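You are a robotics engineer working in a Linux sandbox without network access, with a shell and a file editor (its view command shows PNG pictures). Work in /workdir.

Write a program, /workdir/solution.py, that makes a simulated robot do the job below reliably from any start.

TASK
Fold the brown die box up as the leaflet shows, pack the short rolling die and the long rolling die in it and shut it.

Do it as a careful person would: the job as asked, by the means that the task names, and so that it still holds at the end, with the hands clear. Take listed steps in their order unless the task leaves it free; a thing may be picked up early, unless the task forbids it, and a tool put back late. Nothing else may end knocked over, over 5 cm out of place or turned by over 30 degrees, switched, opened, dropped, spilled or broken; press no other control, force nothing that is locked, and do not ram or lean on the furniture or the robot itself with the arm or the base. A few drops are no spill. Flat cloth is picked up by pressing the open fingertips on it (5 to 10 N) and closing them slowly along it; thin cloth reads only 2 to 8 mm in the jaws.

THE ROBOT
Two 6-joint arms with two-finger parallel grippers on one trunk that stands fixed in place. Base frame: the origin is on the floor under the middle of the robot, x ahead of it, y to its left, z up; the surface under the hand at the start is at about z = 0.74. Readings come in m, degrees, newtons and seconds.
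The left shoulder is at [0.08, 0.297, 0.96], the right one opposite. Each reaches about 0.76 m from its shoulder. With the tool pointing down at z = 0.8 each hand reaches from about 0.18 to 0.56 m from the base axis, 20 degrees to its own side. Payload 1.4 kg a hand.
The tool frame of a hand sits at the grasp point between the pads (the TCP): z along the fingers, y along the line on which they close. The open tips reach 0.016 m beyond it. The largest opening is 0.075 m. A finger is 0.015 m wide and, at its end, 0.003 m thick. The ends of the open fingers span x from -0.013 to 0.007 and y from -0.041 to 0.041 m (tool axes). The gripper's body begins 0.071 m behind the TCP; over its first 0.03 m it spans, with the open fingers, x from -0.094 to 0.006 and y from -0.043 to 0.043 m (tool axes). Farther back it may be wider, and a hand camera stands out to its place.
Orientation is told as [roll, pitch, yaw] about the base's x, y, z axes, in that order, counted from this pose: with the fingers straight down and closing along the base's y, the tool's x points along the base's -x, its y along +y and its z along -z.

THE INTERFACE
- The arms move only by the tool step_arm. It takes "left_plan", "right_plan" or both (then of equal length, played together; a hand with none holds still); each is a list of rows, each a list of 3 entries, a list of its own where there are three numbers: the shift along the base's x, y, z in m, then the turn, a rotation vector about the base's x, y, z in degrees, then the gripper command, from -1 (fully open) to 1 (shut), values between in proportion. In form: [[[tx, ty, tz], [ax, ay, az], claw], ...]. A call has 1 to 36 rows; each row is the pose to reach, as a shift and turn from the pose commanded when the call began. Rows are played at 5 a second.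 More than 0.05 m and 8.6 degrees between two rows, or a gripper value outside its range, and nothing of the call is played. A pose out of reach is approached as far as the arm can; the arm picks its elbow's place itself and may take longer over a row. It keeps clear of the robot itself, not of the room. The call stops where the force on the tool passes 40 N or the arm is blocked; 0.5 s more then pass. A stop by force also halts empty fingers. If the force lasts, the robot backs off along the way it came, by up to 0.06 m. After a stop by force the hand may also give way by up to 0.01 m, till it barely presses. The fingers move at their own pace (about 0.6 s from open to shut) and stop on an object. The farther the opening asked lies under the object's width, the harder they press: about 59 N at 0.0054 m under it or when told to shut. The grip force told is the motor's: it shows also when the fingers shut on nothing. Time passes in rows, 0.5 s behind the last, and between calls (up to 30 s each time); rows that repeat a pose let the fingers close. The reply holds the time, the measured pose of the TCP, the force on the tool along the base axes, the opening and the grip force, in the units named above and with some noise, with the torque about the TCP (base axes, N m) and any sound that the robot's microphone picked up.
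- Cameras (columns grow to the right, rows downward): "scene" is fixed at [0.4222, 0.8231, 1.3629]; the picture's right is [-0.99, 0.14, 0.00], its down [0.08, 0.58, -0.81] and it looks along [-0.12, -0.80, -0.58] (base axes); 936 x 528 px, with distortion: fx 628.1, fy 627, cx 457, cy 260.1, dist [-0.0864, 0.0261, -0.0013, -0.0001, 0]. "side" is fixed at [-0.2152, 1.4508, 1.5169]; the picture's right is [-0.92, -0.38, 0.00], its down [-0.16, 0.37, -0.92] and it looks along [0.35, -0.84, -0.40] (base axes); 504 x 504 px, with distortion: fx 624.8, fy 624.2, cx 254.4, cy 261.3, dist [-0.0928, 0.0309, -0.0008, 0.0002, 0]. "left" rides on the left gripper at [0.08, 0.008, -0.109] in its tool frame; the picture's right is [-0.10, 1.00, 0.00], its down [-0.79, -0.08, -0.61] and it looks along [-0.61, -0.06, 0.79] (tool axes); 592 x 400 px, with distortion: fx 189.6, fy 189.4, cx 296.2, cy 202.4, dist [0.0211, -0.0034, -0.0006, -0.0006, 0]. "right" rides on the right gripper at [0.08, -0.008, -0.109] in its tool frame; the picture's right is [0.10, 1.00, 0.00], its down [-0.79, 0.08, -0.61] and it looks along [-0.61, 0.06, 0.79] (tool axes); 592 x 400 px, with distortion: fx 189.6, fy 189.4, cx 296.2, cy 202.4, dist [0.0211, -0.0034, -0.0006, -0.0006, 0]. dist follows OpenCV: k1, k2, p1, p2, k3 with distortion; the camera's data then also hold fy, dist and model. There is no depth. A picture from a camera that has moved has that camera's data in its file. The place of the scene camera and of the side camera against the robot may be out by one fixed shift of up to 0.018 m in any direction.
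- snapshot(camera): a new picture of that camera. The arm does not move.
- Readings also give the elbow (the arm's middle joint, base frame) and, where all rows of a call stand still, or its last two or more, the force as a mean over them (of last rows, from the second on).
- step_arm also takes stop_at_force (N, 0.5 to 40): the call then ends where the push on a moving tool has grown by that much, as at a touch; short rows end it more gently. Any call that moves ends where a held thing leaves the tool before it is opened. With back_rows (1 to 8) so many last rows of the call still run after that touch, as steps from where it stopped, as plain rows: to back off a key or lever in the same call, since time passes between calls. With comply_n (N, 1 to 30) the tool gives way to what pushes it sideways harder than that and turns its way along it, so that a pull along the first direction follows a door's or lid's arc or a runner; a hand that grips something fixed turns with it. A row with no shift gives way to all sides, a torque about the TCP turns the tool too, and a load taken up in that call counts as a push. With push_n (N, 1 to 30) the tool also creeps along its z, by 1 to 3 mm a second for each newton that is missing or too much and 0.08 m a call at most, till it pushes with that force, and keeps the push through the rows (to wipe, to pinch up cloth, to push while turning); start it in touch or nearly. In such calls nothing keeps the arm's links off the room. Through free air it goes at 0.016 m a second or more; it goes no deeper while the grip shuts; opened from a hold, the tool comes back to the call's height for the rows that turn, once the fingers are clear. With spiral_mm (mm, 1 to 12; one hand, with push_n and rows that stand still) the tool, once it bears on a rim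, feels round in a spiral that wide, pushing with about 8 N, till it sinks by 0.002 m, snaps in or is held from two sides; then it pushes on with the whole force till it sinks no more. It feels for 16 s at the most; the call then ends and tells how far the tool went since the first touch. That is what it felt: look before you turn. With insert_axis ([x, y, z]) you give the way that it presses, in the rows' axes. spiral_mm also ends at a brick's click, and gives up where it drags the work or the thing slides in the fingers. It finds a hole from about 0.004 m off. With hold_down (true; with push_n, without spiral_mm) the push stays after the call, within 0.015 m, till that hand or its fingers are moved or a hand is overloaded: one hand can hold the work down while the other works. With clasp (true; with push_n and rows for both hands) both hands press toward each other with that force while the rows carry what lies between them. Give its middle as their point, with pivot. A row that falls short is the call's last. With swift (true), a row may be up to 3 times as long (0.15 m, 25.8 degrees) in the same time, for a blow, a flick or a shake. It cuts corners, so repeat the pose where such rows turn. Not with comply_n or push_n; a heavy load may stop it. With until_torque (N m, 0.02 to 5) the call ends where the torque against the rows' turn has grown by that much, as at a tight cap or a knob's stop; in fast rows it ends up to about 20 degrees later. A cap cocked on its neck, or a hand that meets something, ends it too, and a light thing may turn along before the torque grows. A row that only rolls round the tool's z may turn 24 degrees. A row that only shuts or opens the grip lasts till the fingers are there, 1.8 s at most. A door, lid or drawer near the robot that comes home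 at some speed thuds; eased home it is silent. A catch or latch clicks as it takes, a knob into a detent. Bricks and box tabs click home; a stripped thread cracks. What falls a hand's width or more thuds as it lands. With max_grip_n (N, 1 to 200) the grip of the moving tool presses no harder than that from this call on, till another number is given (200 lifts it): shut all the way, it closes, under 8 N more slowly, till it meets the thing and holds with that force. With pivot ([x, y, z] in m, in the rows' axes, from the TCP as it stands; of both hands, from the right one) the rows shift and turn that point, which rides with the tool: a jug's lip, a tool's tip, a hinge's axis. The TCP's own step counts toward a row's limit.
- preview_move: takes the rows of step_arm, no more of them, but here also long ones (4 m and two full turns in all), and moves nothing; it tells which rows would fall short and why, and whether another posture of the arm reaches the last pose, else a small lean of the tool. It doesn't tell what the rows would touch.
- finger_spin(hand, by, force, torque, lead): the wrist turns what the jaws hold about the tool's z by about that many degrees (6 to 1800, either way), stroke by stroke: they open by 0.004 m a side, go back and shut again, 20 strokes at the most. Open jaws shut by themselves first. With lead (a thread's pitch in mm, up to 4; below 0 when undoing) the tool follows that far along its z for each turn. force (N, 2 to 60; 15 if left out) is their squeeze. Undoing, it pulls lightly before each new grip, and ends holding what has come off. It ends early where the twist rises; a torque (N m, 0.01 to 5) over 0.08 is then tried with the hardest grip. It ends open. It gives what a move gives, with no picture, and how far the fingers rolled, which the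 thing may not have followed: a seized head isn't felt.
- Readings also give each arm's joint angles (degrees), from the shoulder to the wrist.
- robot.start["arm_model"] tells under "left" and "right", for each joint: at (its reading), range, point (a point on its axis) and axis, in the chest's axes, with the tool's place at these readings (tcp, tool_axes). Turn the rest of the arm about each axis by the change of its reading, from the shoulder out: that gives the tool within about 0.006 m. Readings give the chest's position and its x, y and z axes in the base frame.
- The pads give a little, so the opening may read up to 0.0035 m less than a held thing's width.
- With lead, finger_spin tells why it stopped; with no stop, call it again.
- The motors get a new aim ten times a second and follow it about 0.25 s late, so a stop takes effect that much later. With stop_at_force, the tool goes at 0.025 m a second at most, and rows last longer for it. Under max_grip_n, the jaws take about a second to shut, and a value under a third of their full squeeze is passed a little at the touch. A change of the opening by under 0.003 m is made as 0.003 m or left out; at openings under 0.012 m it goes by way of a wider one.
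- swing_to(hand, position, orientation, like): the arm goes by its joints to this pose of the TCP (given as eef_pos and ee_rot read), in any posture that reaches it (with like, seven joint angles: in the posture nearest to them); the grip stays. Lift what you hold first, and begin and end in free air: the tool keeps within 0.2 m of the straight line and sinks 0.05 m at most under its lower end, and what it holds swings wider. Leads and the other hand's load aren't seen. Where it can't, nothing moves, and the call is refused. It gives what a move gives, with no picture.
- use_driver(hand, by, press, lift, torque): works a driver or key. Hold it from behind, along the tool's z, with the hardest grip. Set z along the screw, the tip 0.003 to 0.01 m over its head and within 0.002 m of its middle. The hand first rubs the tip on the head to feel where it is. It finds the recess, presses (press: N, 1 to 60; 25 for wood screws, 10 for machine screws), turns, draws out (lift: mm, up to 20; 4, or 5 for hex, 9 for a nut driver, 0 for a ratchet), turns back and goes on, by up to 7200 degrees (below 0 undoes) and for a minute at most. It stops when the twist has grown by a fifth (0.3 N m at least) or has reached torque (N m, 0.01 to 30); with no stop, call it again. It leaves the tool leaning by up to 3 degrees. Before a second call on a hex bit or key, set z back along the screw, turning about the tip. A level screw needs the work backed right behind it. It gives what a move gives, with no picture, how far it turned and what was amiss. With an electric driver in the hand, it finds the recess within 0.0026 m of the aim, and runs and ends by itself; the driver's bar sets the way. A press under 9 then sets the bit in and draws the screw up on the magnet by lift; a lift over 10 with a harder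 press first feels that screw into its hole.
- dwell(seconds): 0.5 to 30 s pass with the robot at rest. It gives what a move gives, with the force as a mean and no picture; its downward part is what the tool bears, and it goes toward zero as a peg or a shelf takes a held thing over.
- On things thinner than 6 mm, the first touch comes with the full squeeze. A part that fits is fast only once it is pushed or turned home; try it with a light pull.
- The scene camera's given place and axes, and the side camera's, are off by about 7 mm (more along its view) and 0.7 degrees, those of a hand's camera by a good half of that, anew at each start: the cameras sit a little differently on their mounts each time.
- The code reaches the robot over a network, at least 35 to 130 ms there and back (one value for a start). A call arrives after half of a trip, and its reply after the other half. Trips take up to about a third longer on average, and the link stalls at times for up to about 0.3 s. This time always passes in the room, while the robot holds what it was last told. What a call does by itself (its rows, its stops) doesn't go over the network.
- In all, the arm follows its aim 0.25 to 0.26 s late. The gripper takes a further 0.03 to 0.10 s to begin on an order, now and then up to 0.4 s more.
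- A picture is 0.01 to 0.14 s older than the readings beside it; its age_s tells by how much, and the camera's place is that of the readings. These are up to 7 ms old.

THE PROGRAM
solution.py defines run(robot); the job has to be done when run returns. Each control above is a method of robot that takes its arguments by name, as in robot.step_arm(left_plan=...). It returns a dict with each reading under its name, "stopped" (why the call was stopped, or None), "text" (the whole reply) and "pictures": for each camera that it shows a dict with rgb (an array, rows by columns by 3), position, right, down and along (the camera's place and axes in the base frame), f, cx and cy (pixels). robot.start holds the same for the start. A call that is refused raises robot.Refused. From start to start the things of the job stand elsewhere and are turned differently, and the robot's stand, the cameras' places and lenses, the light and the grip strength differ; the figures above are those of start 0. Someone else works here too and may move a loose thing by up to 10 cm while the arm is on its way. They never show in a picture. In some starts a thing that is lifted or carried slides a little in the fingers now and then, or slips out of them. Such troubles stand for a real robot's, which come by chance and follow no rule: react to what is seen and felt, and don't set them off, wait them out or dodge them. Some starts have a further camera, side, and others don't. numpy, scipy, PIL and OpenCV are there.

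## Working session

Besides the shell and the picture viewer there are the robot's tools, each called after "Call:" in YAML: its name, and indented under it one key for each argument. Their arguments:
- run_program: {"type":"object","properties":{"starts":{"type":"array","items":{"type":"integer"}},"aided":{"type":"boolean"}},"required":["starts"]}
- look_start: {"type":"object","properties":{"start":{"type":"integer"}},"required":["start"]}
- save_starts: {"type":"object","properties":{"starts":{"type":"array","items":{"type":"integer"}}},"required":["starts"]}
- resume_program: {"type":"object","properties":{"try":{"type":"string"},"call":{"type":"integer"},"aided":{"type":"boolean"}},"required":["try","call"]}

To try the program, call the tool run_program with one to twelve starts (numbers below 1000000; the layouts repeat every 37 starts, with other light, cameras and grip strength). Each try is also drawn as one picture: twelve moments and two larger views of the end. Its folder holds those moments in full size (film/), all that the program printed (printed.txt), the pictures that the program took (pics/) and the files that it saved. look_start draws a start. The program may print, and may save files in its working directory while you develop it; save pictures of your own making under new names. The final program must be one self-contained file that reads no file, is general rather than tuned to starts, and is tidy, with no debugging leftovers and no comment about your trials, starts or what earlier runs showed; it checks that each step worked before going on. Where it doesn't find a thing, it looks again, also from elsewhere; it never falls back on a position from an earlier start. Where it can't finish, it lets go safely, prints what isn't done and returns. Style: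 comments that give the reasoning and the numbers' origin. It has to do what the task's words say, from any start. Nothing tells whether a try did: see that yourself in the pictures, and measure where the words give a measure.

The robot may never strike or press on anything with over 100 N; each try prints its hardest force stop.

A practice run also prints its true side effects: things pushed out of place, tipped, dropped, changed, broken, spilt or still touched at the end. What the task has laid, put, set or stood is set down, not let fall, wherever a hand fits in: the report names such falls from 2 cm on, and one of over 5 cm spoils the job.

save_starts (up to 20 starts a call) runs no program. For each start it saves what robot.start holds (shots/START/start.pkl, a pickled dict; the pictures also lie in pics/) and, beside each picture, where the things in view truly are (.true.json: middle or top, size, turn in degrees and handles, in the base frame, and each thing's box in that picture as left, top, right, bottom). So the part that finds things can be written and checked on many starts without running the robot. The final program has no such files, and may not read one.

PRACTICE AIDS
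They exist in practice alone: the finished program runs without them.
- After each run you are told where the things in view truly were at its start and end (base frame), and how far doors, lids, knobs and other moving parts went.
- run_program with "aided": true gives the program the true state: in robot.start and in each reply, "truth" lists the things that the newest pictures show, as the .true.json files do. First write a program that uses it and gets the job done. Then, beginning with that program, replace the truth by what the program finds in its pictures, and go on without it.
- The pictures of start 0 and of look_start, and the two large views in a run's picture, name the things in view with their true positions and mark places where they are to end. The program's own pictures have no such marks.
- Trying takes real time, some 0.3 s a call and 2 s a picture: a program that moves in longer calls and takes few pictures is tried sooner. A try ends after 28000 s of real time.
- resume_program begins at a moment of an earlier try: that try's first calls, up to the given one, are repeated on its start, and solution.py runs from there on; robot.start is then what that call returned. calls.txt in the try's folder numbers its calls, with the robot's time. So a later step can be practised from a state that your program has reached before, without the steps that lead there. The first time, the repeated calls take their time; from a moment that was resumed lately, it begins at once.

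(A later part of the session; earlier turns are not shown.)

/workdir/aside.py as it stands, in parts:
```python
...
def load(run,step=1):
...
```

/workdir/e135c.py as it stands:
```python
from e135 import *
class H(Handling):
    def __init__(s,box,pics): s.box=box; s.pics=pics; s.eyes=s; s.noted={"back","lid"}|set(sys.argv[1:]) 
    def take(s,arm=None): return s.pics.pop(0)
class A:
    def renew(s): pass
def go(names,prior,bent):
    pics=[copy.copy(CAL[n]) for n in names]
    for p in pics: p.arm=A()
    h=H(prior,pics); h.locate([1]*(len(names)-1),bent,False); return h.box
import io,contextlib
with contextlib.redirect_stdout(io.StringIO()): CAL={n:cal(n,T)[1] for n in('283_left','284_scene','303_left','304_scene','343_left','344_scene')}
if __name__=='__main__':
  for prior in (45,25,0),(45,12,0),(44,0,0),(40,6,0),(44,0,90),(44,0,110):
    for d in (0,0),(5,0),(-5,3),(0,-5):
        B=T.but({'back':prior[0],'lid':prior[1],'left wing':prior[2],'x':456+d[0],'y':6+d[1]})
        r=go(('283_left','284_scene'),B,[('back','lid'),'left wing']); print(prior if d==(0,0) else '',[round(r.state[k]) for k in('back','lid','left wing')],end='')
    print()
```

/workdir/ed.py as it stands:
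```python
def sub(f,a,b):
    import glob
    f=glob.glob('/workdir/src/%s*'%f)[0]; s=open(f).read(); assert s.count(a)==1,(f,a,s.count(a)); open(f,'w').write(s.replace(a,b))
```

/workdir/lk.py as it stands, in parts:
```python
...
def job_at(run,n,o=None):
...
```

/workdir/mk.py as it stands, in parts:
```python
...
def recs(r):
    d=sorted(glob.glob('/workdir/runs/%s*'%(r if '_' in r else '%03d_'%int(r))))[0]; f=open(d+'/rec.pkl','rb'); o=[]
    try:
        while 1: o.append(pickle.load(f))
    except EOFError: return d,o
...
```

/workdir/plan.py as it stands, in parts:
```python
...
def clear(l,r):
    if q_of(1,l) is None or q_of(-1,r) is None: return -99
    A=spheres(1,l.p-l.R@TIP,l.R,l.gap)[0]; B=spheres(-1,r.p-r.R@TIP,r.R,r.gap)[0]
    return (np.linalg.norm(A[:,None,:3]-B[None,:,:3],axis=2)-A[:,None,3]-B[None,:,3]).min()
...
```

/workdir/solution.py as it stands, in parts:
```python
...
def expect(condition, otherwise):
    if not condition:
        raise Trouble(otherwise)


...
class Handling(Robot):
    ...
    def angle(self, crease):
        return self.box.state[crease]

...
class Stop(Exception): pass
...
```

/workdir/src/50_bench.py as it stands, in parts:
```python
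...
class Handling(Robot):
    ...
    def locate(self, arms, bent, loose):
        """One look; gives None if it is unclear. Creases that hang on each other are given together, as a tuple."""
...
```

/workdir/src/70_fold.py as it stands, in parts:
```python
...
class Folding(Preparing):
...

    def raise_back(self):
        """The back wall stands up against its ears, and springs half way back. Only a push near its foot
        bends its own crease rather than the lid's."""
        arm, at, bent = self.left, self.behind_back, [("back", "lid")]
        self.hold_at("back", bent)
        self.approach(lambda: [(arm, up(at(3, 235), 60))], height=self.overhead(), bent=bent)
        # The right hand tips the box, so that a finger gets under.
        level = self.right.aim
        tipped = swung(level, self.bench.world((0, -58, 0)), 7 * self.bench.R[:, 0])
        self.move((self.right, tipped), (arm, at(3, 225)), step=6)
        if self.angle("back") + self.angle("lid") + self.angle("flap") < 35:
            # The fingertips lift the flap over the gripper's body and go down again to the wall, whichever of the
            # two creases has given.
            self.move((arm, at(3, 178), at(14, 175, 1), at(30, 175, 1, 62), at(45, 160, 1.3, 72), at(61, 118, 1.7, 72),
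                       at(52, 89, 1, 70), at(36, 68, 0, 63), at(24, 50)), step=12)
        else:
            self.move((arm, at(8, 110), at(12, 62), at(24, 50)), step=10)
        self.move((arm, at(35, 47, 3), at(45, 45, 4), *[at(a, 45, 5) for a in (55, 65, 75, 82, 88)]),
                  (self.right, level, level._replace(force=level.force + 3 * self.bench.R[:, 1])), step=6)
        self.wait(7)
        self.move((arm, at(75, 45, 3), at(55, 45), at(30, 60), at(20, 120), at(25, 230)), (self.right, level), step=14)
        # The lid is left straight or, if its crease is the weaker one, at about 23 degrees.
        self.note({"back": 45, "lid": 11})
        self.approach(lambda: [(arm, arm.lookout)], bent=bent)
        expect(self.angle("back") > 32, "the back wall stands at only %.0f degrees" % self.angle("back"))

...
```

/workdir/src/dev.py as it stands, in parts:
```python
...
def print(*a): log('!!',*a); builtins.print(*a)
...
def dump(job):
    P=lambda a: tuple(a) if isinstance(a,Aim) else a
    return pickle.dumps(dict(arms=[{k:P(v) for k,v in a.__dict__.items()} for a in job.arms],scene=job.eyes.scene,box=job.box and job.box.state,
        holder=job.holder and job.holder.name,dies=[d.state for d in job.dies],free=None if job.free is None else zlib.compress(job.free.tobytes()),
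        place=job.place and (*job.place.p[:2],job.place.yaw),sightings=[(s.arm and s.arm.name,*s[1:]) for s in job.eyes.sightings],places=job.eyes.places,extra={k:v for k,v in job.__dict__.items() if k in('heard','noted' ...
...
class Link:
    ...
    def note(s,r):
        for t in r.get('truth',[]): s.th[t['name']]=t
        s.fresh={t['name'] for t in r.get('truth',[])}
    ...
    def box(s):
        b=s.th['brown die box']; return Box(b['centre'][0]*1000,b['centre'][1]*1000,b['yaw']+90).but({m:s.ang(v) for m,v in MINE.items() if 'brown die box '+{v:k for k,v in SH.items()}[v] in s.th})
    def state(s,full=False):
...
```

```bash
cd /workdir && sed -n '/^# 14 /,/^# 16 /p' runs/066_start144/log.txt | cut -c1-170; sed -n '/^# 19 /,$p' runs/066_start144/log.txt | cut -c1-170 | head -60
```

```text
# 14 fold the right wing t=684
295 carry:5 g8.5 @=404,13,1,137,0
296 travel:2 
   look 213/5 Fl+7 Rb+26 l[0,0,2]
299 fold_wing:14 
300 clamp:3 g2.0 Lid=20 Rw=32
301 fold_wing:18 l-4,2,-3 g2.0 B=36 Lid=11 Rw=153 Fl=-16
** inject (14, 'skip', 13)
302 fold_wing:21 Lid=18 Rw=78 Fl=-7
   look 289/9*289/40*291/37*289/42*289/39*284/6*289/9 x+3 Fl+7 Rw+12 Rb+26
# 15 fold the flap t=708
305 carry:5 g8.5 @=388,-1,1,100,0
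306 travel:2 
   look 228/32 Lid-5 Rw+12 Rb+26
309 clamp:3 l-1,-1,-4 g2.0 Fl=-3
310 fold_flap:14 g2.0 Lid=16 Fl=108
311 fold_flap:16 
312 fold_flap:18 Rb=81 Lid=20 Fl=62
   look 290/42 B-25 Rw+12 Rb+29
# 16 stand the lid up t=736
# 19 shut the lid t=859
370 travel:2 
   look 248/21*246/21*247/21*248/21*247/21 x+4 y-3 Lid-7 Fl+10 Rw+12 Rb+25 r[0,1,2]
373 travel:2 
374 travel:2 
375 tuck_flap:16 
376 tuck_flap:17 l-1,-4,1 Rb=88 B=72 Lid=31
377 tuck_flap:18 Rb=90 B=88 Lid=39
378 tuck_flap:19 B=90
379 tuck_flap:21 l0,8,10 Rf=91 Lb=91 @=383,-3,0,91,0 short=403,19,3,-2,0 long=395,-20,3,0,0
380 tuck_flap:21 l1,7,10 Lb=93 Rb=92
381 tuck_flap:21 l1,6,10 Rb=94 @=383,-5,0,90,0 long=396,-22,3,0,0
!! Could not shut the lid: a wing catches on the box's side.
382 free:8 l1,6,10 
383 free:10 B=74 Lid=34
384 travel:2 Lb=89 Rb=86 Lid=25
385 travel:2 B=48
386 rest:4 
387 free:8 
388 free:10 
389 travel:2 
390 travel:2 
391 rest:4 
# 19 shut the lid t=898
392 travel:2 
   look 234/12*234/12*230/22*226/20*228/17*233/18*228/23 x+3 B+6 Lid-9 Fl+5 Rw+13 Rb+24 r[0,0,2]
395 travel:2 
396 travel:2 
397 tuck_flap:16 
398 tuck_flap:17 l-2,-4,2 B=73 Lid=30
399 tuck_flap:18 Rb=90 B=88 Lid=37
400 tuck_flap:19 B=90 Lid=40
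401 tuck_flap:21 l0,6,10 Lb=91 Rw=76 @=384,-7,0,90,0 short=405,15,3,-3,0 long=397,-24,3,0,0
402 tuck_flap:21 l1,5,10 Lb=93 Rb=92
403 tuck_flap:21 l1,5,10 Rb=94
!! Could not shut the lid: a wing catches on the box's side.
404 free:8 l1,5,10 Lb=95 @=385,-9,0,90,0
405 free:10 B=73 Lid=34
406 travel:2 Lb=89 Rb=86 Lid=25
407 travel:2 B=49
408 rest:4 
409 free:8 
410 free:10 
411 travel:2 
412 travel:2 
413 rest:4 
# 19 shut the lid t=937
414 travel:2 
   look 222/13*222/13*221/23*220/20*219/21 B+7 Lid-10 Fl+5 Rw+14 Rb+24 r[0,0,2]
417 travel:2 
418 travel:2 
419 tuck_flap:16 
420 tuck_flap:17 l0,-4,2 Rb=88 B=72 Lid=30
421 tuck_flap:18 Rb=90 B=89 Lid=37
422 tuck_flap:19 Lid=40
423 tuck_flap:21 l-1,8,10 Lb=91 B=91 short=406,13,3,-3,0 long=398,-26,3,-1,0
424 tuck_flap:21 l1,6,10 Lb=93 Rb=93 @=386,-11,0,90,0 short=406,11,3,-3,0 long=398,-28,3,-1,0
425 tuck_flap:21 l1,6,10 Lb=95
!! Could not shut the lid: a wing catches on the box's side.
426 free:8 l0,6,10 
```

```bash
cd /workdir && ls *.py *.sh && cat zz.sh
```

```text
aside.py
aside2.py
aside3.py
bal.py
cam.py
clr.py
cls.py
dd.py
dry.py
e.py
e135.py
e135b.py
e135c.py
e135d.py
e5.py
e6.py
e7.py
ed.py
endv.py
fit0.py
fr.py
fr2.py
geo.py
inj.py
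last.sh
leaf.py
leaf2.py
lg.sh
lib.py
lib0.py
lib1.py
lk.py
mk.py
mont.py
mos.py
p1.py
p2.py
p3.py
plan.py
rd.py
side.py
sm.py
solution.py
steel.py
steel2.py
steel3.py
t.py
t1.py
t2.py
tips.py
top.py
vis.py
vw.py
x.py
x1.py
zz.sh
for z in 9,0,0 -9,0,0 9,5,6 9,-5,-6 -9,5,-6 -9,-5,6; do (python3 dry.py ${1:-1003} z=$z 2>&1 | sed 's/ | /\n/g' | grep '!!\| m-\|Error' | sort -u | paste -s | sed "s/^/$z: /" | cut -c1-420) & done; wait
```

```bash
cd /workdir; cat lk.py; echo ----; cat e135d.py; du -sh runs | tail -1; ls runs/055_start53/pics | wc -l
```

```text
"""offline look: python3 lk.py RUN scene_call 'bent' -> v/a.png"""
from lib import *
import lib,zlib
class FL:
    class Refused(Exception): pass
    def __init__(s,st,pics): s.start=st; s.pics=pics
    def snapshot(s,camera): return {'pictures':{camera:s.pics[camera]}}
def job_at(run,n,o=None):
    o=o or recs(run); d,_=mk.recs(run); i=[e['n'] for e in o].index(n); k=i
    while 'pic' in o[k-1] and o[k-1]['cam']!='scene': k-=1
    pics={e['cam']:e['pic'] for e in o[k:i+1]}
    st=pickle.load(open('shots/%d/start.pkl'%(int(d.split('start')[1])%37),'rb'))
    cams=pickle.load(open(sorted(glob.glob('runs/*_start'+d.split('start')[1]+'/cams.pkl'))[-1],'rb'))
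    st={**st,'pictures':{c:{**p,'rgb':np.zeros((9,9,3),np.uint8)} for c,p in cams.items()}}
    j=Job(FL(st,pics)); D=pickle.loads(o[i-1]['job']); A={a.name:a for a in j.arms}
    for a,e in zip(j.arms,D['arms']): a.__dict__.update(e); a.aim=Aim(*a.aim)
    j.eyes.scene=D['scene']; j.box=Box(0,0,0).but(D['box']); j.dies=[Die(0,0,0,0).but(v) for v in D['dies']]
    return j,[A[c] for c in pics if c!='scene'],truebox(o[i]['th']) if 'brown die box' in o[i]['th'] else None,pics
def err(B,T): return ' '.join('%s%+.0f'%(k,wrap(B.state[k]-T.state[k])) for k in B.state if abs(wrap(B.state[k]-T.state[k]))>2.5) if T else str({k:round(v) for k,v in B.state.items()})
_fit=lib.fit; LAST=[]
def fit2(p,*a,**k): r=_fit(p,*a,**k); LAST.append([p,r,a[0]]); return r
lib.fit=fit2
if __name__=='__main__':
    j,arms,T,pics=job_at(sys.argv[1],int(sys.argv[2])); print('before',err(j.box,T))
    try: print(j.locate(arms,eval(sys.argv[3]),len(sys.argv)>4))
    except Trouble as e: print(e)
    for P,r,b0 in LAST: print('start',err(b0,T),'->',r.points,r.strays,err(r.thing,T))
    P,r,b0=max(LAST,key=lambda x:x[1].points-2*x[1].strays)
    ims=[draw(pics[p.arm.name if p.arm else 'scene'],p,r.thing) for p in P]; out=[]
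    for im,p in zip(ims,P):
        c=p.project(r.thing.frame.world((60,0,40)))*2; x,y=int(np.clip(c[0]-300,0,im.shape[1]-600)),int(np.clip(c[1]-300,0,im.shape[0]-600)); out.append(im[y:y+600,x:x+600])
    cv2.imwrite('v/a.png',np.hstack(out))
----
from e135c import *
from collections import Counter
rng=np.random.default_rng(1); out=Counter()
base=dict(CAL)
for i in range(40):
    for n in base:
        p=copy.copy(base[n]); p.place(displaced((p.p,p.C),rng.normal(size=6)*np.repeat((1.5,.25),3))); CAL[n]=p
    b,l=[(45,25),(45,12),(44,0),(22,34)][i%4]
    B=T.but({'back':b,'lid':l,'left wing':0,'x':456+rng.normal()*4,'y':3+rng.normal()*4,'yaw':102+rng.normal()})
    r=go(('283_left','284_scene'),B,[('back','lid'),'left wing'])
    out[((b,l),'ok' if abs(r.state['back']-44)<5 and abs(r.state['lid'])<7 else 'lid wrong','wing %d'%(10*round(r.state['left wing']/10)))]+=1
for k,v in sorted(out.items()): print(k,v)
7.3G	runs
248
```

```bash
cd /workdir && cat > rep.py <<'EOF'
"""replay all back/lid looks -> rep.pkl"""
import os; os.environ['OMP_NUM_THREADS']=os.environ['OPENBLAS_NUM_THREADS']='1'
from lk import *
import lk,multiprocessing as mp
cv2.setNumThreads(1)
def one(run):
    o=recs(run); out=[]; step=None
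    for i,e in enumerate(o):
        if e['step'] is not None: nxt=e['step']
        else: nxt=None
        if e.get('cam')=='scene' and step in(12,13,14,15,16,19) and e['tag'].split(':')[0] in('raise_back','fold_wing','fold_flap','look_round','shut','hold_at') and 'pic' in o[i-1] and 'brown die box' in e['th']:
            bent=[('back','lid')]+{13:['left wing'],14:['right wing'],15:['flap'],19:['flap']}.get(step,[])
            try: j,arms,T,pics=job_at(run,e['n'],o)
            except Exception as x: print(run,e['n'],repr(x)); continue
            D=pickle.loads(o[i-1]['job']); j.noted={k for k,v in j.box.state.items() if abs(v)>0}|D['extra'].get('noted',set())
            if step in(12,16) and j.box.state['back']==45: j.note({'lid':11})
            prior=dict(j.box.state); LAST.clear(); j.locate(arms,bent,D['holder'] is None)
            out.append(dict(run=run,n=e['n'],step=step,tag=e['tag'],prior=prior,T=T.state,bent=bent,loose=D['holder'] is None,got=j.box.state,fits=[(r.points,r.strays,r.thing.state,b0.state) for _,r,b0 in LAST]))
        if nxt is not None: step=nxt
    return out
if __name__=='__main__':
    runs=[f.split('/')[1] for p in sys.argv[2:] for f in sorted(glob.glob('runs/%s_*/rec.pkl'%p))]
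    with mp.Pool(2) as p: R=sum(p.map(one,runs,1),[])
    pickle.dump(R,open(sys.argv[1],'wb')); print(len(R))
EOF
ls shots | tr '\n' ' '; sed -i "s#st=pickle.load(open('shots/%d/start.pkl'%(int(d.split('start')\[1\])%37),'rb'))#st=pickle.load(open('shots/1003/start.pkl','rb'))#" lk.py; grep -n "start.pkl" lk.py; time timeout 570 python3 rep.py rep066.pkl 066
```

```text
0 1 10 1001 1002 1003 1004 1005 1006 1007 1008 1009 1010 1011 1012 1013 1014 1015 1016 1017 1018 1019 1020 11 12 13 14 15 16 17 18 19 2 20 21 22 23 24 25 26 27 28 29 3 30 31 32 33 34 35 36 4 5 6 7 8 9 12:    st=pickle.load(open('shots/1003/start.pkl','rb'))
153
real	1m23.527s
user	2m28.726s
sys	0m2.820s
```

```bash
cd /workdir && time timeout 570 python3 rep.py rep05.pkl 053 054 055; cat > rep2.py <<'EOF'
import pickle,sys,numpy as np
R=sum([pickle.load(open(f,'rb')) for f in sys.argv[1:]],[])
def err(s,r): 
    T=r['T']; return max(abs(s['back']-T['back']),abs(s['lid']-T['lid']))
def rule(frac,k=2):
    def f(r):
        F=r['fits']; return max((x for x in F if x[0]>=frac*F[0][0]),key=lambda x:x[0]-k*x[1])
    return f
for name,f in [('now',rule(1)),('.97',rule(.97)),('.95',rule(.95)),('.9',rule(.9)),('.8',rule(.8)),('0',rule(0)),('.95k1',rule(.95,1)),('.9k1',rule(.9,1)),('.9k3',rule(.9,3)),('first',lambda r:r['fits'][0]),('oracle',lambda r:min(r['fits'],key=lambda x:err(x[2],r)))]:
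    e=np.array([err(f(r)[2],r) for r in R]); o=np.array([abs(f(r)[2][r['bent'][1]]-r['T'][r['bent'][1]]) for r in R if len(r['bent'])>1]); print(name,len(e),'mean %.2f'%e.mean(),[(e>t).sum() for t in (6,10,15,25)],'other %.2f'%o.mean(),[(o>t).sum() for t in (6,10,15,25)])
for r in R:
    x=rule(1)(r)
    if err(x[2],r)>12: print(r['run'],r['n'],r['step'],r['tag'],'T %d,%d'%(r['T']['back'],r['T']['lid']),'prior %d,%d'%(r['prior']['back'],r['prior']['lid']),*['%d/%d:%d,%d'%(f[0],f[1],f[2]['back'],f[2]['lid']) for f in r['fits']])
EOF
python3 rep2.py rep066.pkl rep05.pkl | sed 's/np.int64//g'
```

```text
334
now 487 mean 4.38 [(84), (71), (54), (5)] other 2.95 [(31), (12), (6), (4)]
.97 487 mean 4.29 [(82), (69), (52), (5)] other 2.98 [(32), (12), (6), (4)]
.95 487 mean 4.29 [(82), (69), (52), (5)] other 2.98 [(32), (12), (6), (4)]
.9 487 mean 4.29 [(82), (69), (52), (5)] other 2.98 [(32), (12), (6), (4)]
.8 487 mean 4.29 [(82), (69), (52), (5)] other 2.98 [(32), (12), (6), (4)]
0 487 mean 4.29 [(82), (69), (52), (5)] other 2.98 [(32), (12), (6), (4)]
.95k1 487 mean 4.25 [(81), (66), (52), (4)] other 2.94 [(30), (10), (6), (4)]
.9k1 487 mean 4.25 [(81), (66), (52), (4)] other 2.94 [(30), (10), (6), (4)]
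.9k3 487 mean 4.25 [(81), (69), (51), (5)] other 3.00 [(34), (12), (6), (4)]
first 487 mean 5.03 [(100), (80), (64), (9)] other 3.57 [(27), (9), (7), (6)]
oracle 487 mean 3.04 [(45), (41), (38), (4)] other 3.25 [(30), (9), (6), (5)]
066_start135 292 15 fold_flap:20 T 43,0 prior 16,16 315/29:19,8 316/30:19,8 295/46:22,0 316/27:19,9
066_start135 391 19 look_round:2 T 87,94 prior 89,90 464/0:88,88 462/0:88,88 495/0:87,109 486/4:88,86 456/0:88,89 494/0:87,106
066_start136 333 15 fold_flap:20 T 43,0 prior 16,16 280/25:20,8 279/26:20,8 279/27:19,10 280/26:19,10
066_start136 345 16 raise_back:23 T 46,0 prior 45,11 233/3:36,15 266/7:36,15 236/7:44,2 263/9:35,15 262/11:35,15 235/7:44,2
066_start136 391 19 shut:7 T 43,0 prior 36,15 282/21:33,12 293/31:40,1 294/29:38,4 281/22:39,3
066_start137 332 15 fold_flap:20 T 44,0 prior 16,16 321/22:20,6 321/22:20,6 323/20:20,5 322/21:20,6
066_start138 255 12 raise_back:23 T 45,0 prior 45,11 305/10:31,21 305/10:31,21 304/11:31,22 232/19:52,0 305/11:31,22 296/0:45,0
066_start138 268 12 look_round:2 T 45,0 prior 31,21 498/59:31,23 497/59:31,23
066_start138 340 15 fold_flap:20 T 42,0 prior 16,16 343/29:23,3 339/22:23,1 342/29:24,2 342/30:23,3 344/30:23,3
066_start139 311 15 fold_flap:20 T 36,18 prior 16,16 297/19:12,18 297/20:12,18 297/20:11,19 298/20:12,18
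066_start141 321 15 fold_flap:20 T 34,20 prior 16,16 287/23:10,21 287/25:10,21 289/23:10,21
066_start143 324 15 fold_flap:20 T 35,18 prior 16,16 333/38:13,16 333/38:13,16 334/39:13,16
066_start144 314 15 fold_flap:20 T 35,20 prior 16,16 289/42:10,21 290/42:10,21
066_start144 438 19 shut:7 T 48,25 prior 55,14 218/8:57,11 215/14:57,11 213/13:58,10 213/13:58,10
066_start145 336 15 fold_flap:20 T 44,0 prior 16,16 283/29:22,4 280/27:22,4 285/27:23,3 285/27:23,3
066_start146 296 15 fold_flap:20 T 41,0 prior 16,16 353/28:26,1 351/30:26,1 355/23:27,0 354/23:27,0
066_start146 333 16 raise_back:23 T 46,0 prior 45,11 360/19:38,13 359/19:38,13 340/19:46,1
066_start146 423 19 shut:7 T 87,93 prior 45,-2 236/10:84,-2 237/10:84,-2 1/5:45,-2 7/7:45,-2 41/11:98,52 39/9:102,48 41/9:110,41 41/12:102,48 47/19:111,40
053_start2 301 15 fold_flap:21 T 36,20 prior 16,16 358/25:11,21 358/25:11,21
053_start21 287 15 fold_flap:21 T 43,0 prior 16,16 314/30:24,2 313/33:24,2 310/37:24,1 313/34:24,2 312/33:24,2 312/35:24,1
053_start21 378 19 shut:55 T 87,93 prior 89,90 468/2:87,94 468/2:87,94 497/3:87,107 496/3:87,106 460/3:87,94 460/4:87,90
053_start3 285 15 fold_flap:21 T 42,0 prior 16,16 363/29:23,1 364/29:23,1 364/29:23,1 362/31:23,2 363/31:23,2
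053_start4 281 15 fold_flap:21 T 43,0 prior 16,16 291/25:22,4 282/36:20,0 292/25:22,2 291/24:19,7 287/29:21,5 288/27:21,6
053_start4 293 16 raise_back:22 T 46,0 prior 45,11 263/12:35,25 302/11:34,18 304/12:33,19 300/10:44,1 303/11:33,18 297/12:44,1
053_start7 299 15 fold_flap:21 T 35,18 prior 16,16 287/25:10,21 278/34:10,21 281/31:9,21 283/28:9,23 300/18:10,20
054_start0 304 15 fold_flap:21 T 42,0 prior 16,16 337/24:23,4 316/27:24,3 343/23:24,3 337/22:24,3
054_start0 331 16 raise_back:6 T 45,0 prior 30,23 99/1:31,23 99/1:31,23 97/2:50,10 100/2:49,0 99/1:31,20 99/2:40,0
054_start0 339 16 raise_back:22 T 47,0 prior 45,11 253/21:32,21 256/26:32,20 245/9:46,0 248/5:45,1 246/7:45,1 246/6:45,1
054_start0 418 19 shut:55 T 87,94 prior 89,90 533/2:87,94 533/2:87,94 543/3:87,89 533/2:87,94 567/3:87,106 567/3:87,111
054_start1 268 13 fold_wing:23 T 36,16 prior 40,12 194/12:34,18 263/16:23,31 260/18:23,32 261/18:23,31 245/24:37,14 257/25:37,13
054_start1 289 15 fold_flap:21 T 34,20 prior 16,16 286/28:9,22 285/28:9,22 282/31:9,24 285/29:9,23
054_start1 378 19 shut:55 T 87,92 prior 89,90 385/2:87,94 385/2:87,94 424/1:87,113 385/2:87,94 387/2:87,104 388/2:87,90
054_start10 291 15 fold_flap:21 T 43,0 prior 16,16 316/21:23,3 320/24:23,3 320/23:23,2 319/23:23,3
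054_start12 305 15 fold_flap:21 T 42,0 prior 16,16 341/26:21,3 342/26:21,3 343/26:20,4 343/26:21,3 342/26:21,3 321/28:22,3
054_start13 311 15 fold_flap:21 T 42,0 prior 16,16 307/45:21,5 290/40:24,2 308/46:20,7 310/45:21,5 310/44:20,5
054_start15 296 15 fold_flap:21 T 36,22 prior 16,16 323/20:11,23 322/21:11,23
054_start24 286 15 fold_flap:21 T 43,0 prior 16,16 287/32:24,1 279/40:22,0 290/32:22,4 289/31:22,3
054_start24 371 19 shut:55 T 87,93 prior 89,90 516/10:87,92 518/12:87,92 527/10:87,89 515/10:87,92 513/10:87,101 551/9:87,110
054_start31 339 15 fold_flap:21 T 44,0 prior 16,16 338/38:25,3 360/35:24,3 341/34:25,3 343/28:25,3
054_start5 299 15 fold_flap:21 T 35,18 prior 16,16 359/11:12,17 361/15:12,18 361/25:11,18
054_start5 390 19 shut:55 T 87,93 prior 89,90 474/7:87,98 476/5:87,98 477/4:86,106 512/3:86,109
054_start6 303 15 fold_flap:21 T 39,0 prior 16,16 159/3:19,4 158/3:19,4 158/4:19,4 158/3:18,4
054_start8 297 15 fold_flap:21 T 34,19 prior 16,16 304/31:12,21 305/30:12,21 305/30:12,21
054_start8 404 19 shut:55 T 87,93 prior 89,90 450/15:88,96 458/12:88,96 498/11:88,108 517/13:88,111 515/13:88,106 450/15:88,85
054_start9 309 15 fold_flap:21 T 44,0 prior 16,16 296/32:19,7 268/27:23,3 295/33:18,8 294/34:18,8
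054_start9 321 16 raise_back:22 T 46,0 prior 45,11 213/0:36,15 212/0:36,15 222/8:44,2 213/0:35,16 219/11:45,1
055_start53 290 15 fold_flap:21 T 43,0 prior 16,16 258/20:23,4 245/15:25,3 257/22:21,6 258/22:21,7
055_start53 302 16 raise_back:22 T 46,0 prior 45,11 276/7:46,0 295/3:32,20 274/7:46,0 294/4:32,21 272/8:45,0 277/8:46,0
055_start53 339 19 shut:3 T 41,0 prior 46,0 169/23:43,-2 196/23:29,16 177/19:29,17 188/15:23,26 178/18:28,18 183/11:24,25
055_start53 382 19 shut:17 T 87,93 prior 89,90 473/0:88,89 469/0:88,89 509/0:88,109 511/0:88,107 468/0:88,89 512/6:89,85
055_start54 372 15 fold_flap:21 T 37,18 prior 16,16 388/35:12,20 381/33:12,20 386/36:12,20
055_start55 329 15 fold_flap:21 T 43,0 prior 16,16 242/25:21,2 243/27:21,2 240/26:21,1 246/20:22,1 241/27:18,6 241/27:21,3 240/25:21,2
055_start55 419 19 shut:17 T 87,92 prior 89,90 489/1:87,90 489/1:87,90 529/0:87,111 529/0:87,106 495/1:88,88 520/0:87,106
055_start56 270 15 fold_flap:21 T 42,0 prior 16,16 323/26:20,6 299/21:19,7 323/27:21,5 322/26:20,7 324/26:20,7
055_start56 282 16 raise_back:22 T 46,0 prior 45,11 253/5:36,16 253/6:36,16 226/6:44,3 253/5:35,17 254/5:35,16 224/6:44,3
055_start59 280 15 fold_flap:21 T 42,0 prior 16,16 350/28:24,1 349/29:24,1 349/28:24,1 350/28:24,1
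055_start60 287 15 fold_flap:21 T 41,0 prior 16,16 261/29:23,0 261/29:24,0 261/29:24,0 258/30:23,0 258/30:23,1
055_start64 309 15 fold_flap:21 T 42,0 prior 16,16 330/24:23,2 329/13:23,1 329/24:22,2 330/23:23,2 329/24:23,2
055_start67 294 15 fold_flap:21 T 35,20 prior 16,16 331/21:12,20 330/21:12,20 331/21:12,20
055_start71 287 15 fold_flap:21 T 41,0 prior 16,16 369/29:21,4 373/25:21,4 368/27:23,2 368/28:19,8 368/29:20,5 368/29:20,6
055_start71 299 16 raise_back:22 T 46,0 prior 45,11 340/15:45,2 370/13:37,15 371/10:36,15 356/17:44,3 371/10:36,15 360/15:45,2
055_start71 379 19 shut:17 T 87,92 prior 89,90 495/8:87,89 491/8:87,89 526/8:87,86 519/8:87,103 565/8:86,112 591/8:87,108
055_start73 314 15 fold_flap:21 T 42,2 prior 16,16 311/32:18,9 310/42:19,5 325/34:16,11 323/38:19,7 312/32:18,10 324/31:17,11
055_start73 405 19 shut:17 T 87,93 prior 89,90 427/2:88,89 433/2:88,89 426/2:88,88 426/2:87,98 462/2:87,109 454/7:88,86
real	2m33.599s
user	4m44.410s
sys	0m5.302s
```

```bash
cd /workdir && python3 - <<'EOF'
from ed import sub
sub('70','''        expect(self.angle("back") > 32, "the back wall stands at only %.0f degrees" % self.angle("back"))''',
'''        # In the pictures, up to 15 degrees of the wall's can pass for a bend of the lid.
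        expect(self.angle("back") > 28, "the back wall stands at only %.0f degrees" % self.angle("back"))''')
sub('80','''        """Each step gets four tries; gives the steps that are left undone."""''',
'''        """Each step gets four tries, and whatever goes wrong, the hands let go. Gives the steps left undone."""''')
sub('80','''                except Trouble as trouble:
                    print("Could not''','''                except Exception as trouble:
                    print("Could not''')
sub('dev','class Stop(Exception)','class Stop(BaseException)')
EOF
awk 'length>120' src/[0-9]*.py; python3 mk.py && python3 dry.py 1003 2>&1 | tail -5 | cut -c1-300; python3 mk.py final && python3 -m pyflakes solution.py; cp solution.py old/final_c.py; cp -r src old/src_067
```

```text
1003 T852 2 travel:2 c18 BODY | 2 travel:2 c16 BODY | 2 clamp:3 c15 BODY | 8 prise:24 c12 body/finger@6 | 11 fold_ear:30 c21 finger/body@35 | 11 fold_ear:30 c19 finger/body@0 | 19 tuck_flap:28 c17 finger/finger@1 | 19 tuck_flap:30 c13 finger/finger@1 | 19 tuck_flap:30 c9 finger/finger@1 | 19 tuck_fl
python3.13: No module named pyflakes
```

Call:
run_program:
  starts: [173,174,175,176,177,178,179,180,181,182,183,184]

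```text
start 173: the program ran to its end; ended at 944 s after 405 calls; force stops 0; side effects: none; picture: runs/067_start173/film.png
truly, at the start (base frame, m): brown die box middle [0.41, -0.001, 0.741], turned 115.0 degrees; short rolling die middle [0.496, 0.314, 0.748], turned 88.0 degrees; brown die box inside top [0.409, -0.002, 0.743], turned 115.0 degrees; long rolling die middle [0.352, -0.277, 0.748], turned -167.0 degrees; brown die box lid middle [0.264, -0.07, 0.741], turned to -0.0 degrees (shut 90.0, open 0.0); brown die box lid flap middle [0.198, -0.101, 0.741], turned to -0.0 degrees (shut 90.0, open 0.0); brown die box left lid wing middle [0.3, -0.153, 0.741], turned to 0.0 degrees (shut 90.0, open 0.0); brown die box back wall middle [0.335, -0.037, 0.741], turned to -0.0 degrees (shut 90.0, open 0.0); brown die box right lid wing middle [0.223, 0.011, 0.741], turned to 0.0 degrees (shut 90.0, open 0.0); brown die box left back ear middle [0.379, -0.13, 0.741], turned to 0.0 degrees (shut 90.0, open 0.0); brown die box right back ear middle [0.291, 0.057, 0.741], turned to 0.0 degrees (shut 90.0, open 0.0); brown die box left side middle [0.454, -0.094, 0.741], turned to -0.0 degrees (shut 90.0, open 0.0); brown die box right side middle [0.366, 0.092, 0.741], turned to -0.0 degrees (shut 90.0, open 0.0); brown die box front wall middle [0.485, 0.034, 0.741], turned to -0.0 degrees (shut 90.0, open 0.0); brown die box left front ear middle [0.529, -0.059, 0.741], turned to -0.0 degrees (shut 90.0, open 0.0); brown die box right front ear middle [0.441, 0.127, 0.741], turned to -0.0 degrees (shut 90.0, open 0.0)
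truly, at the end (base frame, m): brown die box middle [0.383, -0.002, 0.741], turned 3.0 degrees; short rolling die middle [0.4, 0.026, 0.751], turned 2.0 degrees; brown die box inside top [0.383, 0.0, 0.743], turned 3.0 degrees; long rolling die middle [0.394, -0.018, 0.751], turned -176.0 degrees; brown die box left front ear middle [0.339, -0.058, 0.768], turned to 89.6 degrees (shut 90.0, open 0.0); brown die box wall top middle [0.387, -0.056, 0.795], turned to 82.3 degrees (shut 90.0, open 0.0); brown die box left back ear middle [0.333, 0.048, 0.768], turned to 89.6 degrees (shut 90.0, open 0.0); brown die box front wall middle [0.387, -0.059, 0.768], turned to 89.5 degrees (shut 90.0, open 0.0); brown die box back wall middle [0.38, 0.055, 0.768], turned to 87.7 degrees (shut 90.0, open 0.0); brown die box inner wall middle [0.386, -0.052, 0.769], turned to 96.9 degrees (shut 90.0, open 0.0); brown die box lid flap middle [0.386, -0.047, 0.771], turned to 86.5 degrees (shut 90.0, open 0.0); brown die box right back ear middle [0.428, 0.054, 0.768], turned to 89.5 degrees (shut 90.0, open 0.0); brown die box right front ear middle [0.434, -0.053, 0.768], turned to 89.6 degrees (shut 90.0, open 0.0); brown die box left side middle [0.307, -0.007, 0.768], turned to 89.4 degrees (shut 90.0, open 0.0); brown die box left lid wing middle [0.311, -0.002, 0.775], turned to 89.5 degrees (shut 90.0, open 0.0); brown die box lid middle [0.383, 0.005, 0.793], turned to 93.3 degrees (shut 90.0, open 0.0)
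truly, parts that move: brown die box lid turns from 90 (shut) to 0 (open) degrees: -0 at the start, -1.2 to 93.3 on the way, 93.3 at the end; brown die box lid flap turns from 90 (shut) to 0 (open) degrees: -0 at the start, -15.1 to 116.4 on the way, 86.5 at the end; brown die box left lid wing turns from 90 (shut) to 0 (open) degrees: 0 at the start, 0 to 151.3 on the way, 89.5 at the end; brown die box back wall turns from 90 (shut) to 0 (open) degrees: -0 at the start, -0.5 to 90.5 on the way, 87.7 at the end; brown die box right lid wing turns from 90 (shut) to 0 (open) degrees: 0 at the start, 0 to 152.3 on the way, 90.3 at the end; brown die box left back ear turns from 90 (shut) to 0 (open) degrees: 0 at the start, -10.4 to 151.2 on the way, 89.6 at the end; brown die box right back ear turns from 90 (shut) to 0 (open) degrees: 0 at the start, -8.7 to 151.5 on the way, 89.5 at the end; brown die box left side turns from 90 (shut) to 0 (open) degrees: -0 at the start, -0 to 139.7 on the way, 89.4 at the end
The box is folded, packed and shut.

start 174: the program ran to its end; ended at 972 s after 415 calls; force stops 1, the hardest at 40 N; side effects: none; picture: runs/067_start174/film.png
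truly, at the start (base frame, m): brown die box middle [0.399, 0.059, 0.741], turned 106.0 degrees; short rolling die middle [0.455, 0.31, 0.748], turned -168.0 degrees; brown die box inside top [0.397, 0.058, 0.743], turned 106.0 degrees; long rolling die middle [0.297, -0.251, 0.748], turned 52.0 degrees; brown die box right side middle [0.371, 0.158, 0.741], turned to -0.0 degrees (shut 90.0, open 0.0); brown die box left back ear middle [0.347, -0.062, 0.741], turned to 0.0 degrees (shut 90.0, open 0.0); brown die box left lid wing middle [0.266, -0.073, 0.741], turned to 0.0 degrees (shut 90.0, open 0.0); brown die box right back ear middle [0.292, 0.136, 0.741], turned to 0.0 degrees (shut 90.0, open 0.0); brown die box right front ear middle [0.451, 0.18, 0.741], turned to -0.0 degrees (shut 90.0, open 0.0); brown die box left side middle [0.427, -0.04, 0.741], turned to -0.0 degrees (shut 90.0, open 0.0); brown die box back wall middle [0.319, 0.037, 0.741], turned to -0.0 degrees (shut 90.0, open 0.0); brown die box front wall middle [0.479, 0.081, 0.741], turned to -0.0 degrees (shut 90.0, open 0.0); brown die box lid middle [0.244, 0.016, 0.741], turned to -0.0 degrees (shut 90.0, open 0.0); brown die box right lid wing middle [0.217, 0.102, 0.741], turned to 0.0 degrees (shut 90.0, open 0.0); brown die box wall top middle [0.508, 0.089, 0.741], turned to -0.0 degrees (shut 90.0, open 0.0); brown die box lid flap middle [0.173, -0.004, 0.741], turned to -0.0 degrees (shut 90.0, open 0.0)
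truly, at the end (base frame, m): brown die box middle [0.384, 0.0, 0.741], turned 1.0 degrees; short rolling die middle [0.404, 0.023, 0.751], turned 179.0 degrees; brown die box inside top [0.384, 0.001, 0.743], turned 1.0 degrees; long rolling die middle [0.393, -0.017, 0.751], turned 2.0 degrees; brown die box wall top middle [0.385, -0.054, 0.795], turned to 83.6 degrees (shut 90.0, open 0.0); brown die box left front ear middle [0.337, -0.055, 0.768], turned to 89.6 degrees (shut 90.0, open 0.0); brown die box left back ear middle [0.335, 0.052, 0.768], turned to 89.6 degrees (shut 90.0, open 0.0); brown die box back wall middle [0.383, 0.057, 0.768], turned to 87.7 degrees (shut 90.0, open 0.0); brown die box front wall middle [0.385, -0.057, 0.768], turned to 89.5 degrees (shut 90.0, open 0.0); brown die box inner wall middle [0.385, -0.05, 0.769], turned to 95.6 degrees (shut 90.0, open 0.0); brown die box lid flap middle [0.385, -0.045, 0.769], turned to 85.8 degrees (shut 90.0, open 0.0); brown die box right back ear middle [0.43, 0.054, 0.768], turned to 89.5 degrees (shut 90.0, open 0.0); brown die box right front ear middle [0.432, -0.053, 0.768], turned to 89.6 degrees (shut 90.0, open 0.0); brown die box left lid wing middle [0.311, 0.003, 0.774], turned to 89.6 degrees (shut 90.0, open 0.0); brown die box lid middle [0.384, 0.007, 0.793], turned to 94.0 degrees (shut 90.0, open 0.0); brown die box left side middle [0.307, -0.002, 0.768], turned to 89.6 degrees (shut 90.0, open 0.0)
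truly, parts that move: brown die box right side turns from 90 (shut) to 0 (open) degrees: -0 at the start, -0 to 139 on the way, 89.5 at the end; brown die box left back ear turns from 90 (shut) to 0 (open) degrees: 0 at the start, -9.2 to 151 on the way, 89.6 at the end; brown die box left lid wing turns from 90 (shut) to 0 (open) degrees: 0 at the start, 0 to 151.5 on the way, 89.6 at the end; brown die box right back ear turns from 90 (shut) to 0 (open) degrees: 0 at the start, -8.9 to 152.4 on the way, 89.5 at the end; brown die box right front ear turns from 90 (shut) to 0 (open) degrees: -0 at the start, -8.9 to 152.5 on the way, 89.6 at the end; brown die box left side turns from 90 (shut) to 0 (open) degrees: -0 at the start, -0 to 139.1 on the way, 89.6 at the end; brown die box back wall turns from 90 (shut) to 0 (open) degrees: -0 at the start, -0.5 to 90.5 on the way, 87.7 at the end; brown die box front wall turns from 90 (shut) to 0 (open) degrees: -0 at the start, -0.1 to 91.5 on the way, 89.5 at the end
Could not raise and lock the front wall: stopped in row 2 (right hand): the force on the tool passed its limit at 40 N (the readings are from after the stop); the commanded pose is now the measured one.
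The box is folded, packed and shut.

start 175: the program ran to its end; ended at 948 s after 406 calls; force stops 0; side effects: none; picture: runs/067_start175/film.png
truly, at the start (base frame, m): brown die box middle [0.461, -0.006, 0.741], turned -84.0 degrees; short rolling die middle [0.633, 0.183, 0.748], turned -173.0 degrees; brown die box inside top [0.462, -0.006, 0.743], turned -84.0 degrees; long rolling die middle [0.457, -0.307, 0.748], turned 155.0 degrees; brown die box right front ear middle [0.389, -0.116, 0.741], turned to -0.0 degrees (shut 90.0, open 0.0); brown die box inner wall middle [0.319, -0.019, 0.741], turned to -0.0 degrees (shut 90.0, open 0.0); brown die box wall top middle [0.348, -0.017, 0.741], turned to -0.0 degrees (shut 90.0, open 0.0); brown die box front wall middle [0.378, -0.014, 0.741], turned to -0.0 degrees (shut 90.0, open 0.0); brown die box right side middle [0.471, -0.108, 0.741], turned to -0.0 degrees (shut 90.0, open 0.0); brown die box left front ear middle [0.369, 0.089, 0.741], turned to -0.0 degrees (shut 90.0, open 0.0); brown die box right back ear middle [0.553, -0.1, 0.741], turned to 0.0 degrees (shut 90.0, open 0.0); brown die box left side middle [0.451, 0.097, 0.741], turned to -0.0 degrees (shut 90.0, open 0.0); brown die box back wall middle [0.544, 0.002, 0.741], turned to -0.0 degrees (shut 90.0, open 0.0); brown die box left back ear middle [0.533, 0.105, 0.741], turned to 0.0 degrees (shut 90.0, open 0.0); brown die box right lid wing middle [0.633, -0.08, 0.741], turned to 0.0 degrees (shut 90.0, open 0.0); brown die box lid middle [0.621, 0.01, 0.741], turned to -0.0 degrees (shut 90.0, open 0.0)
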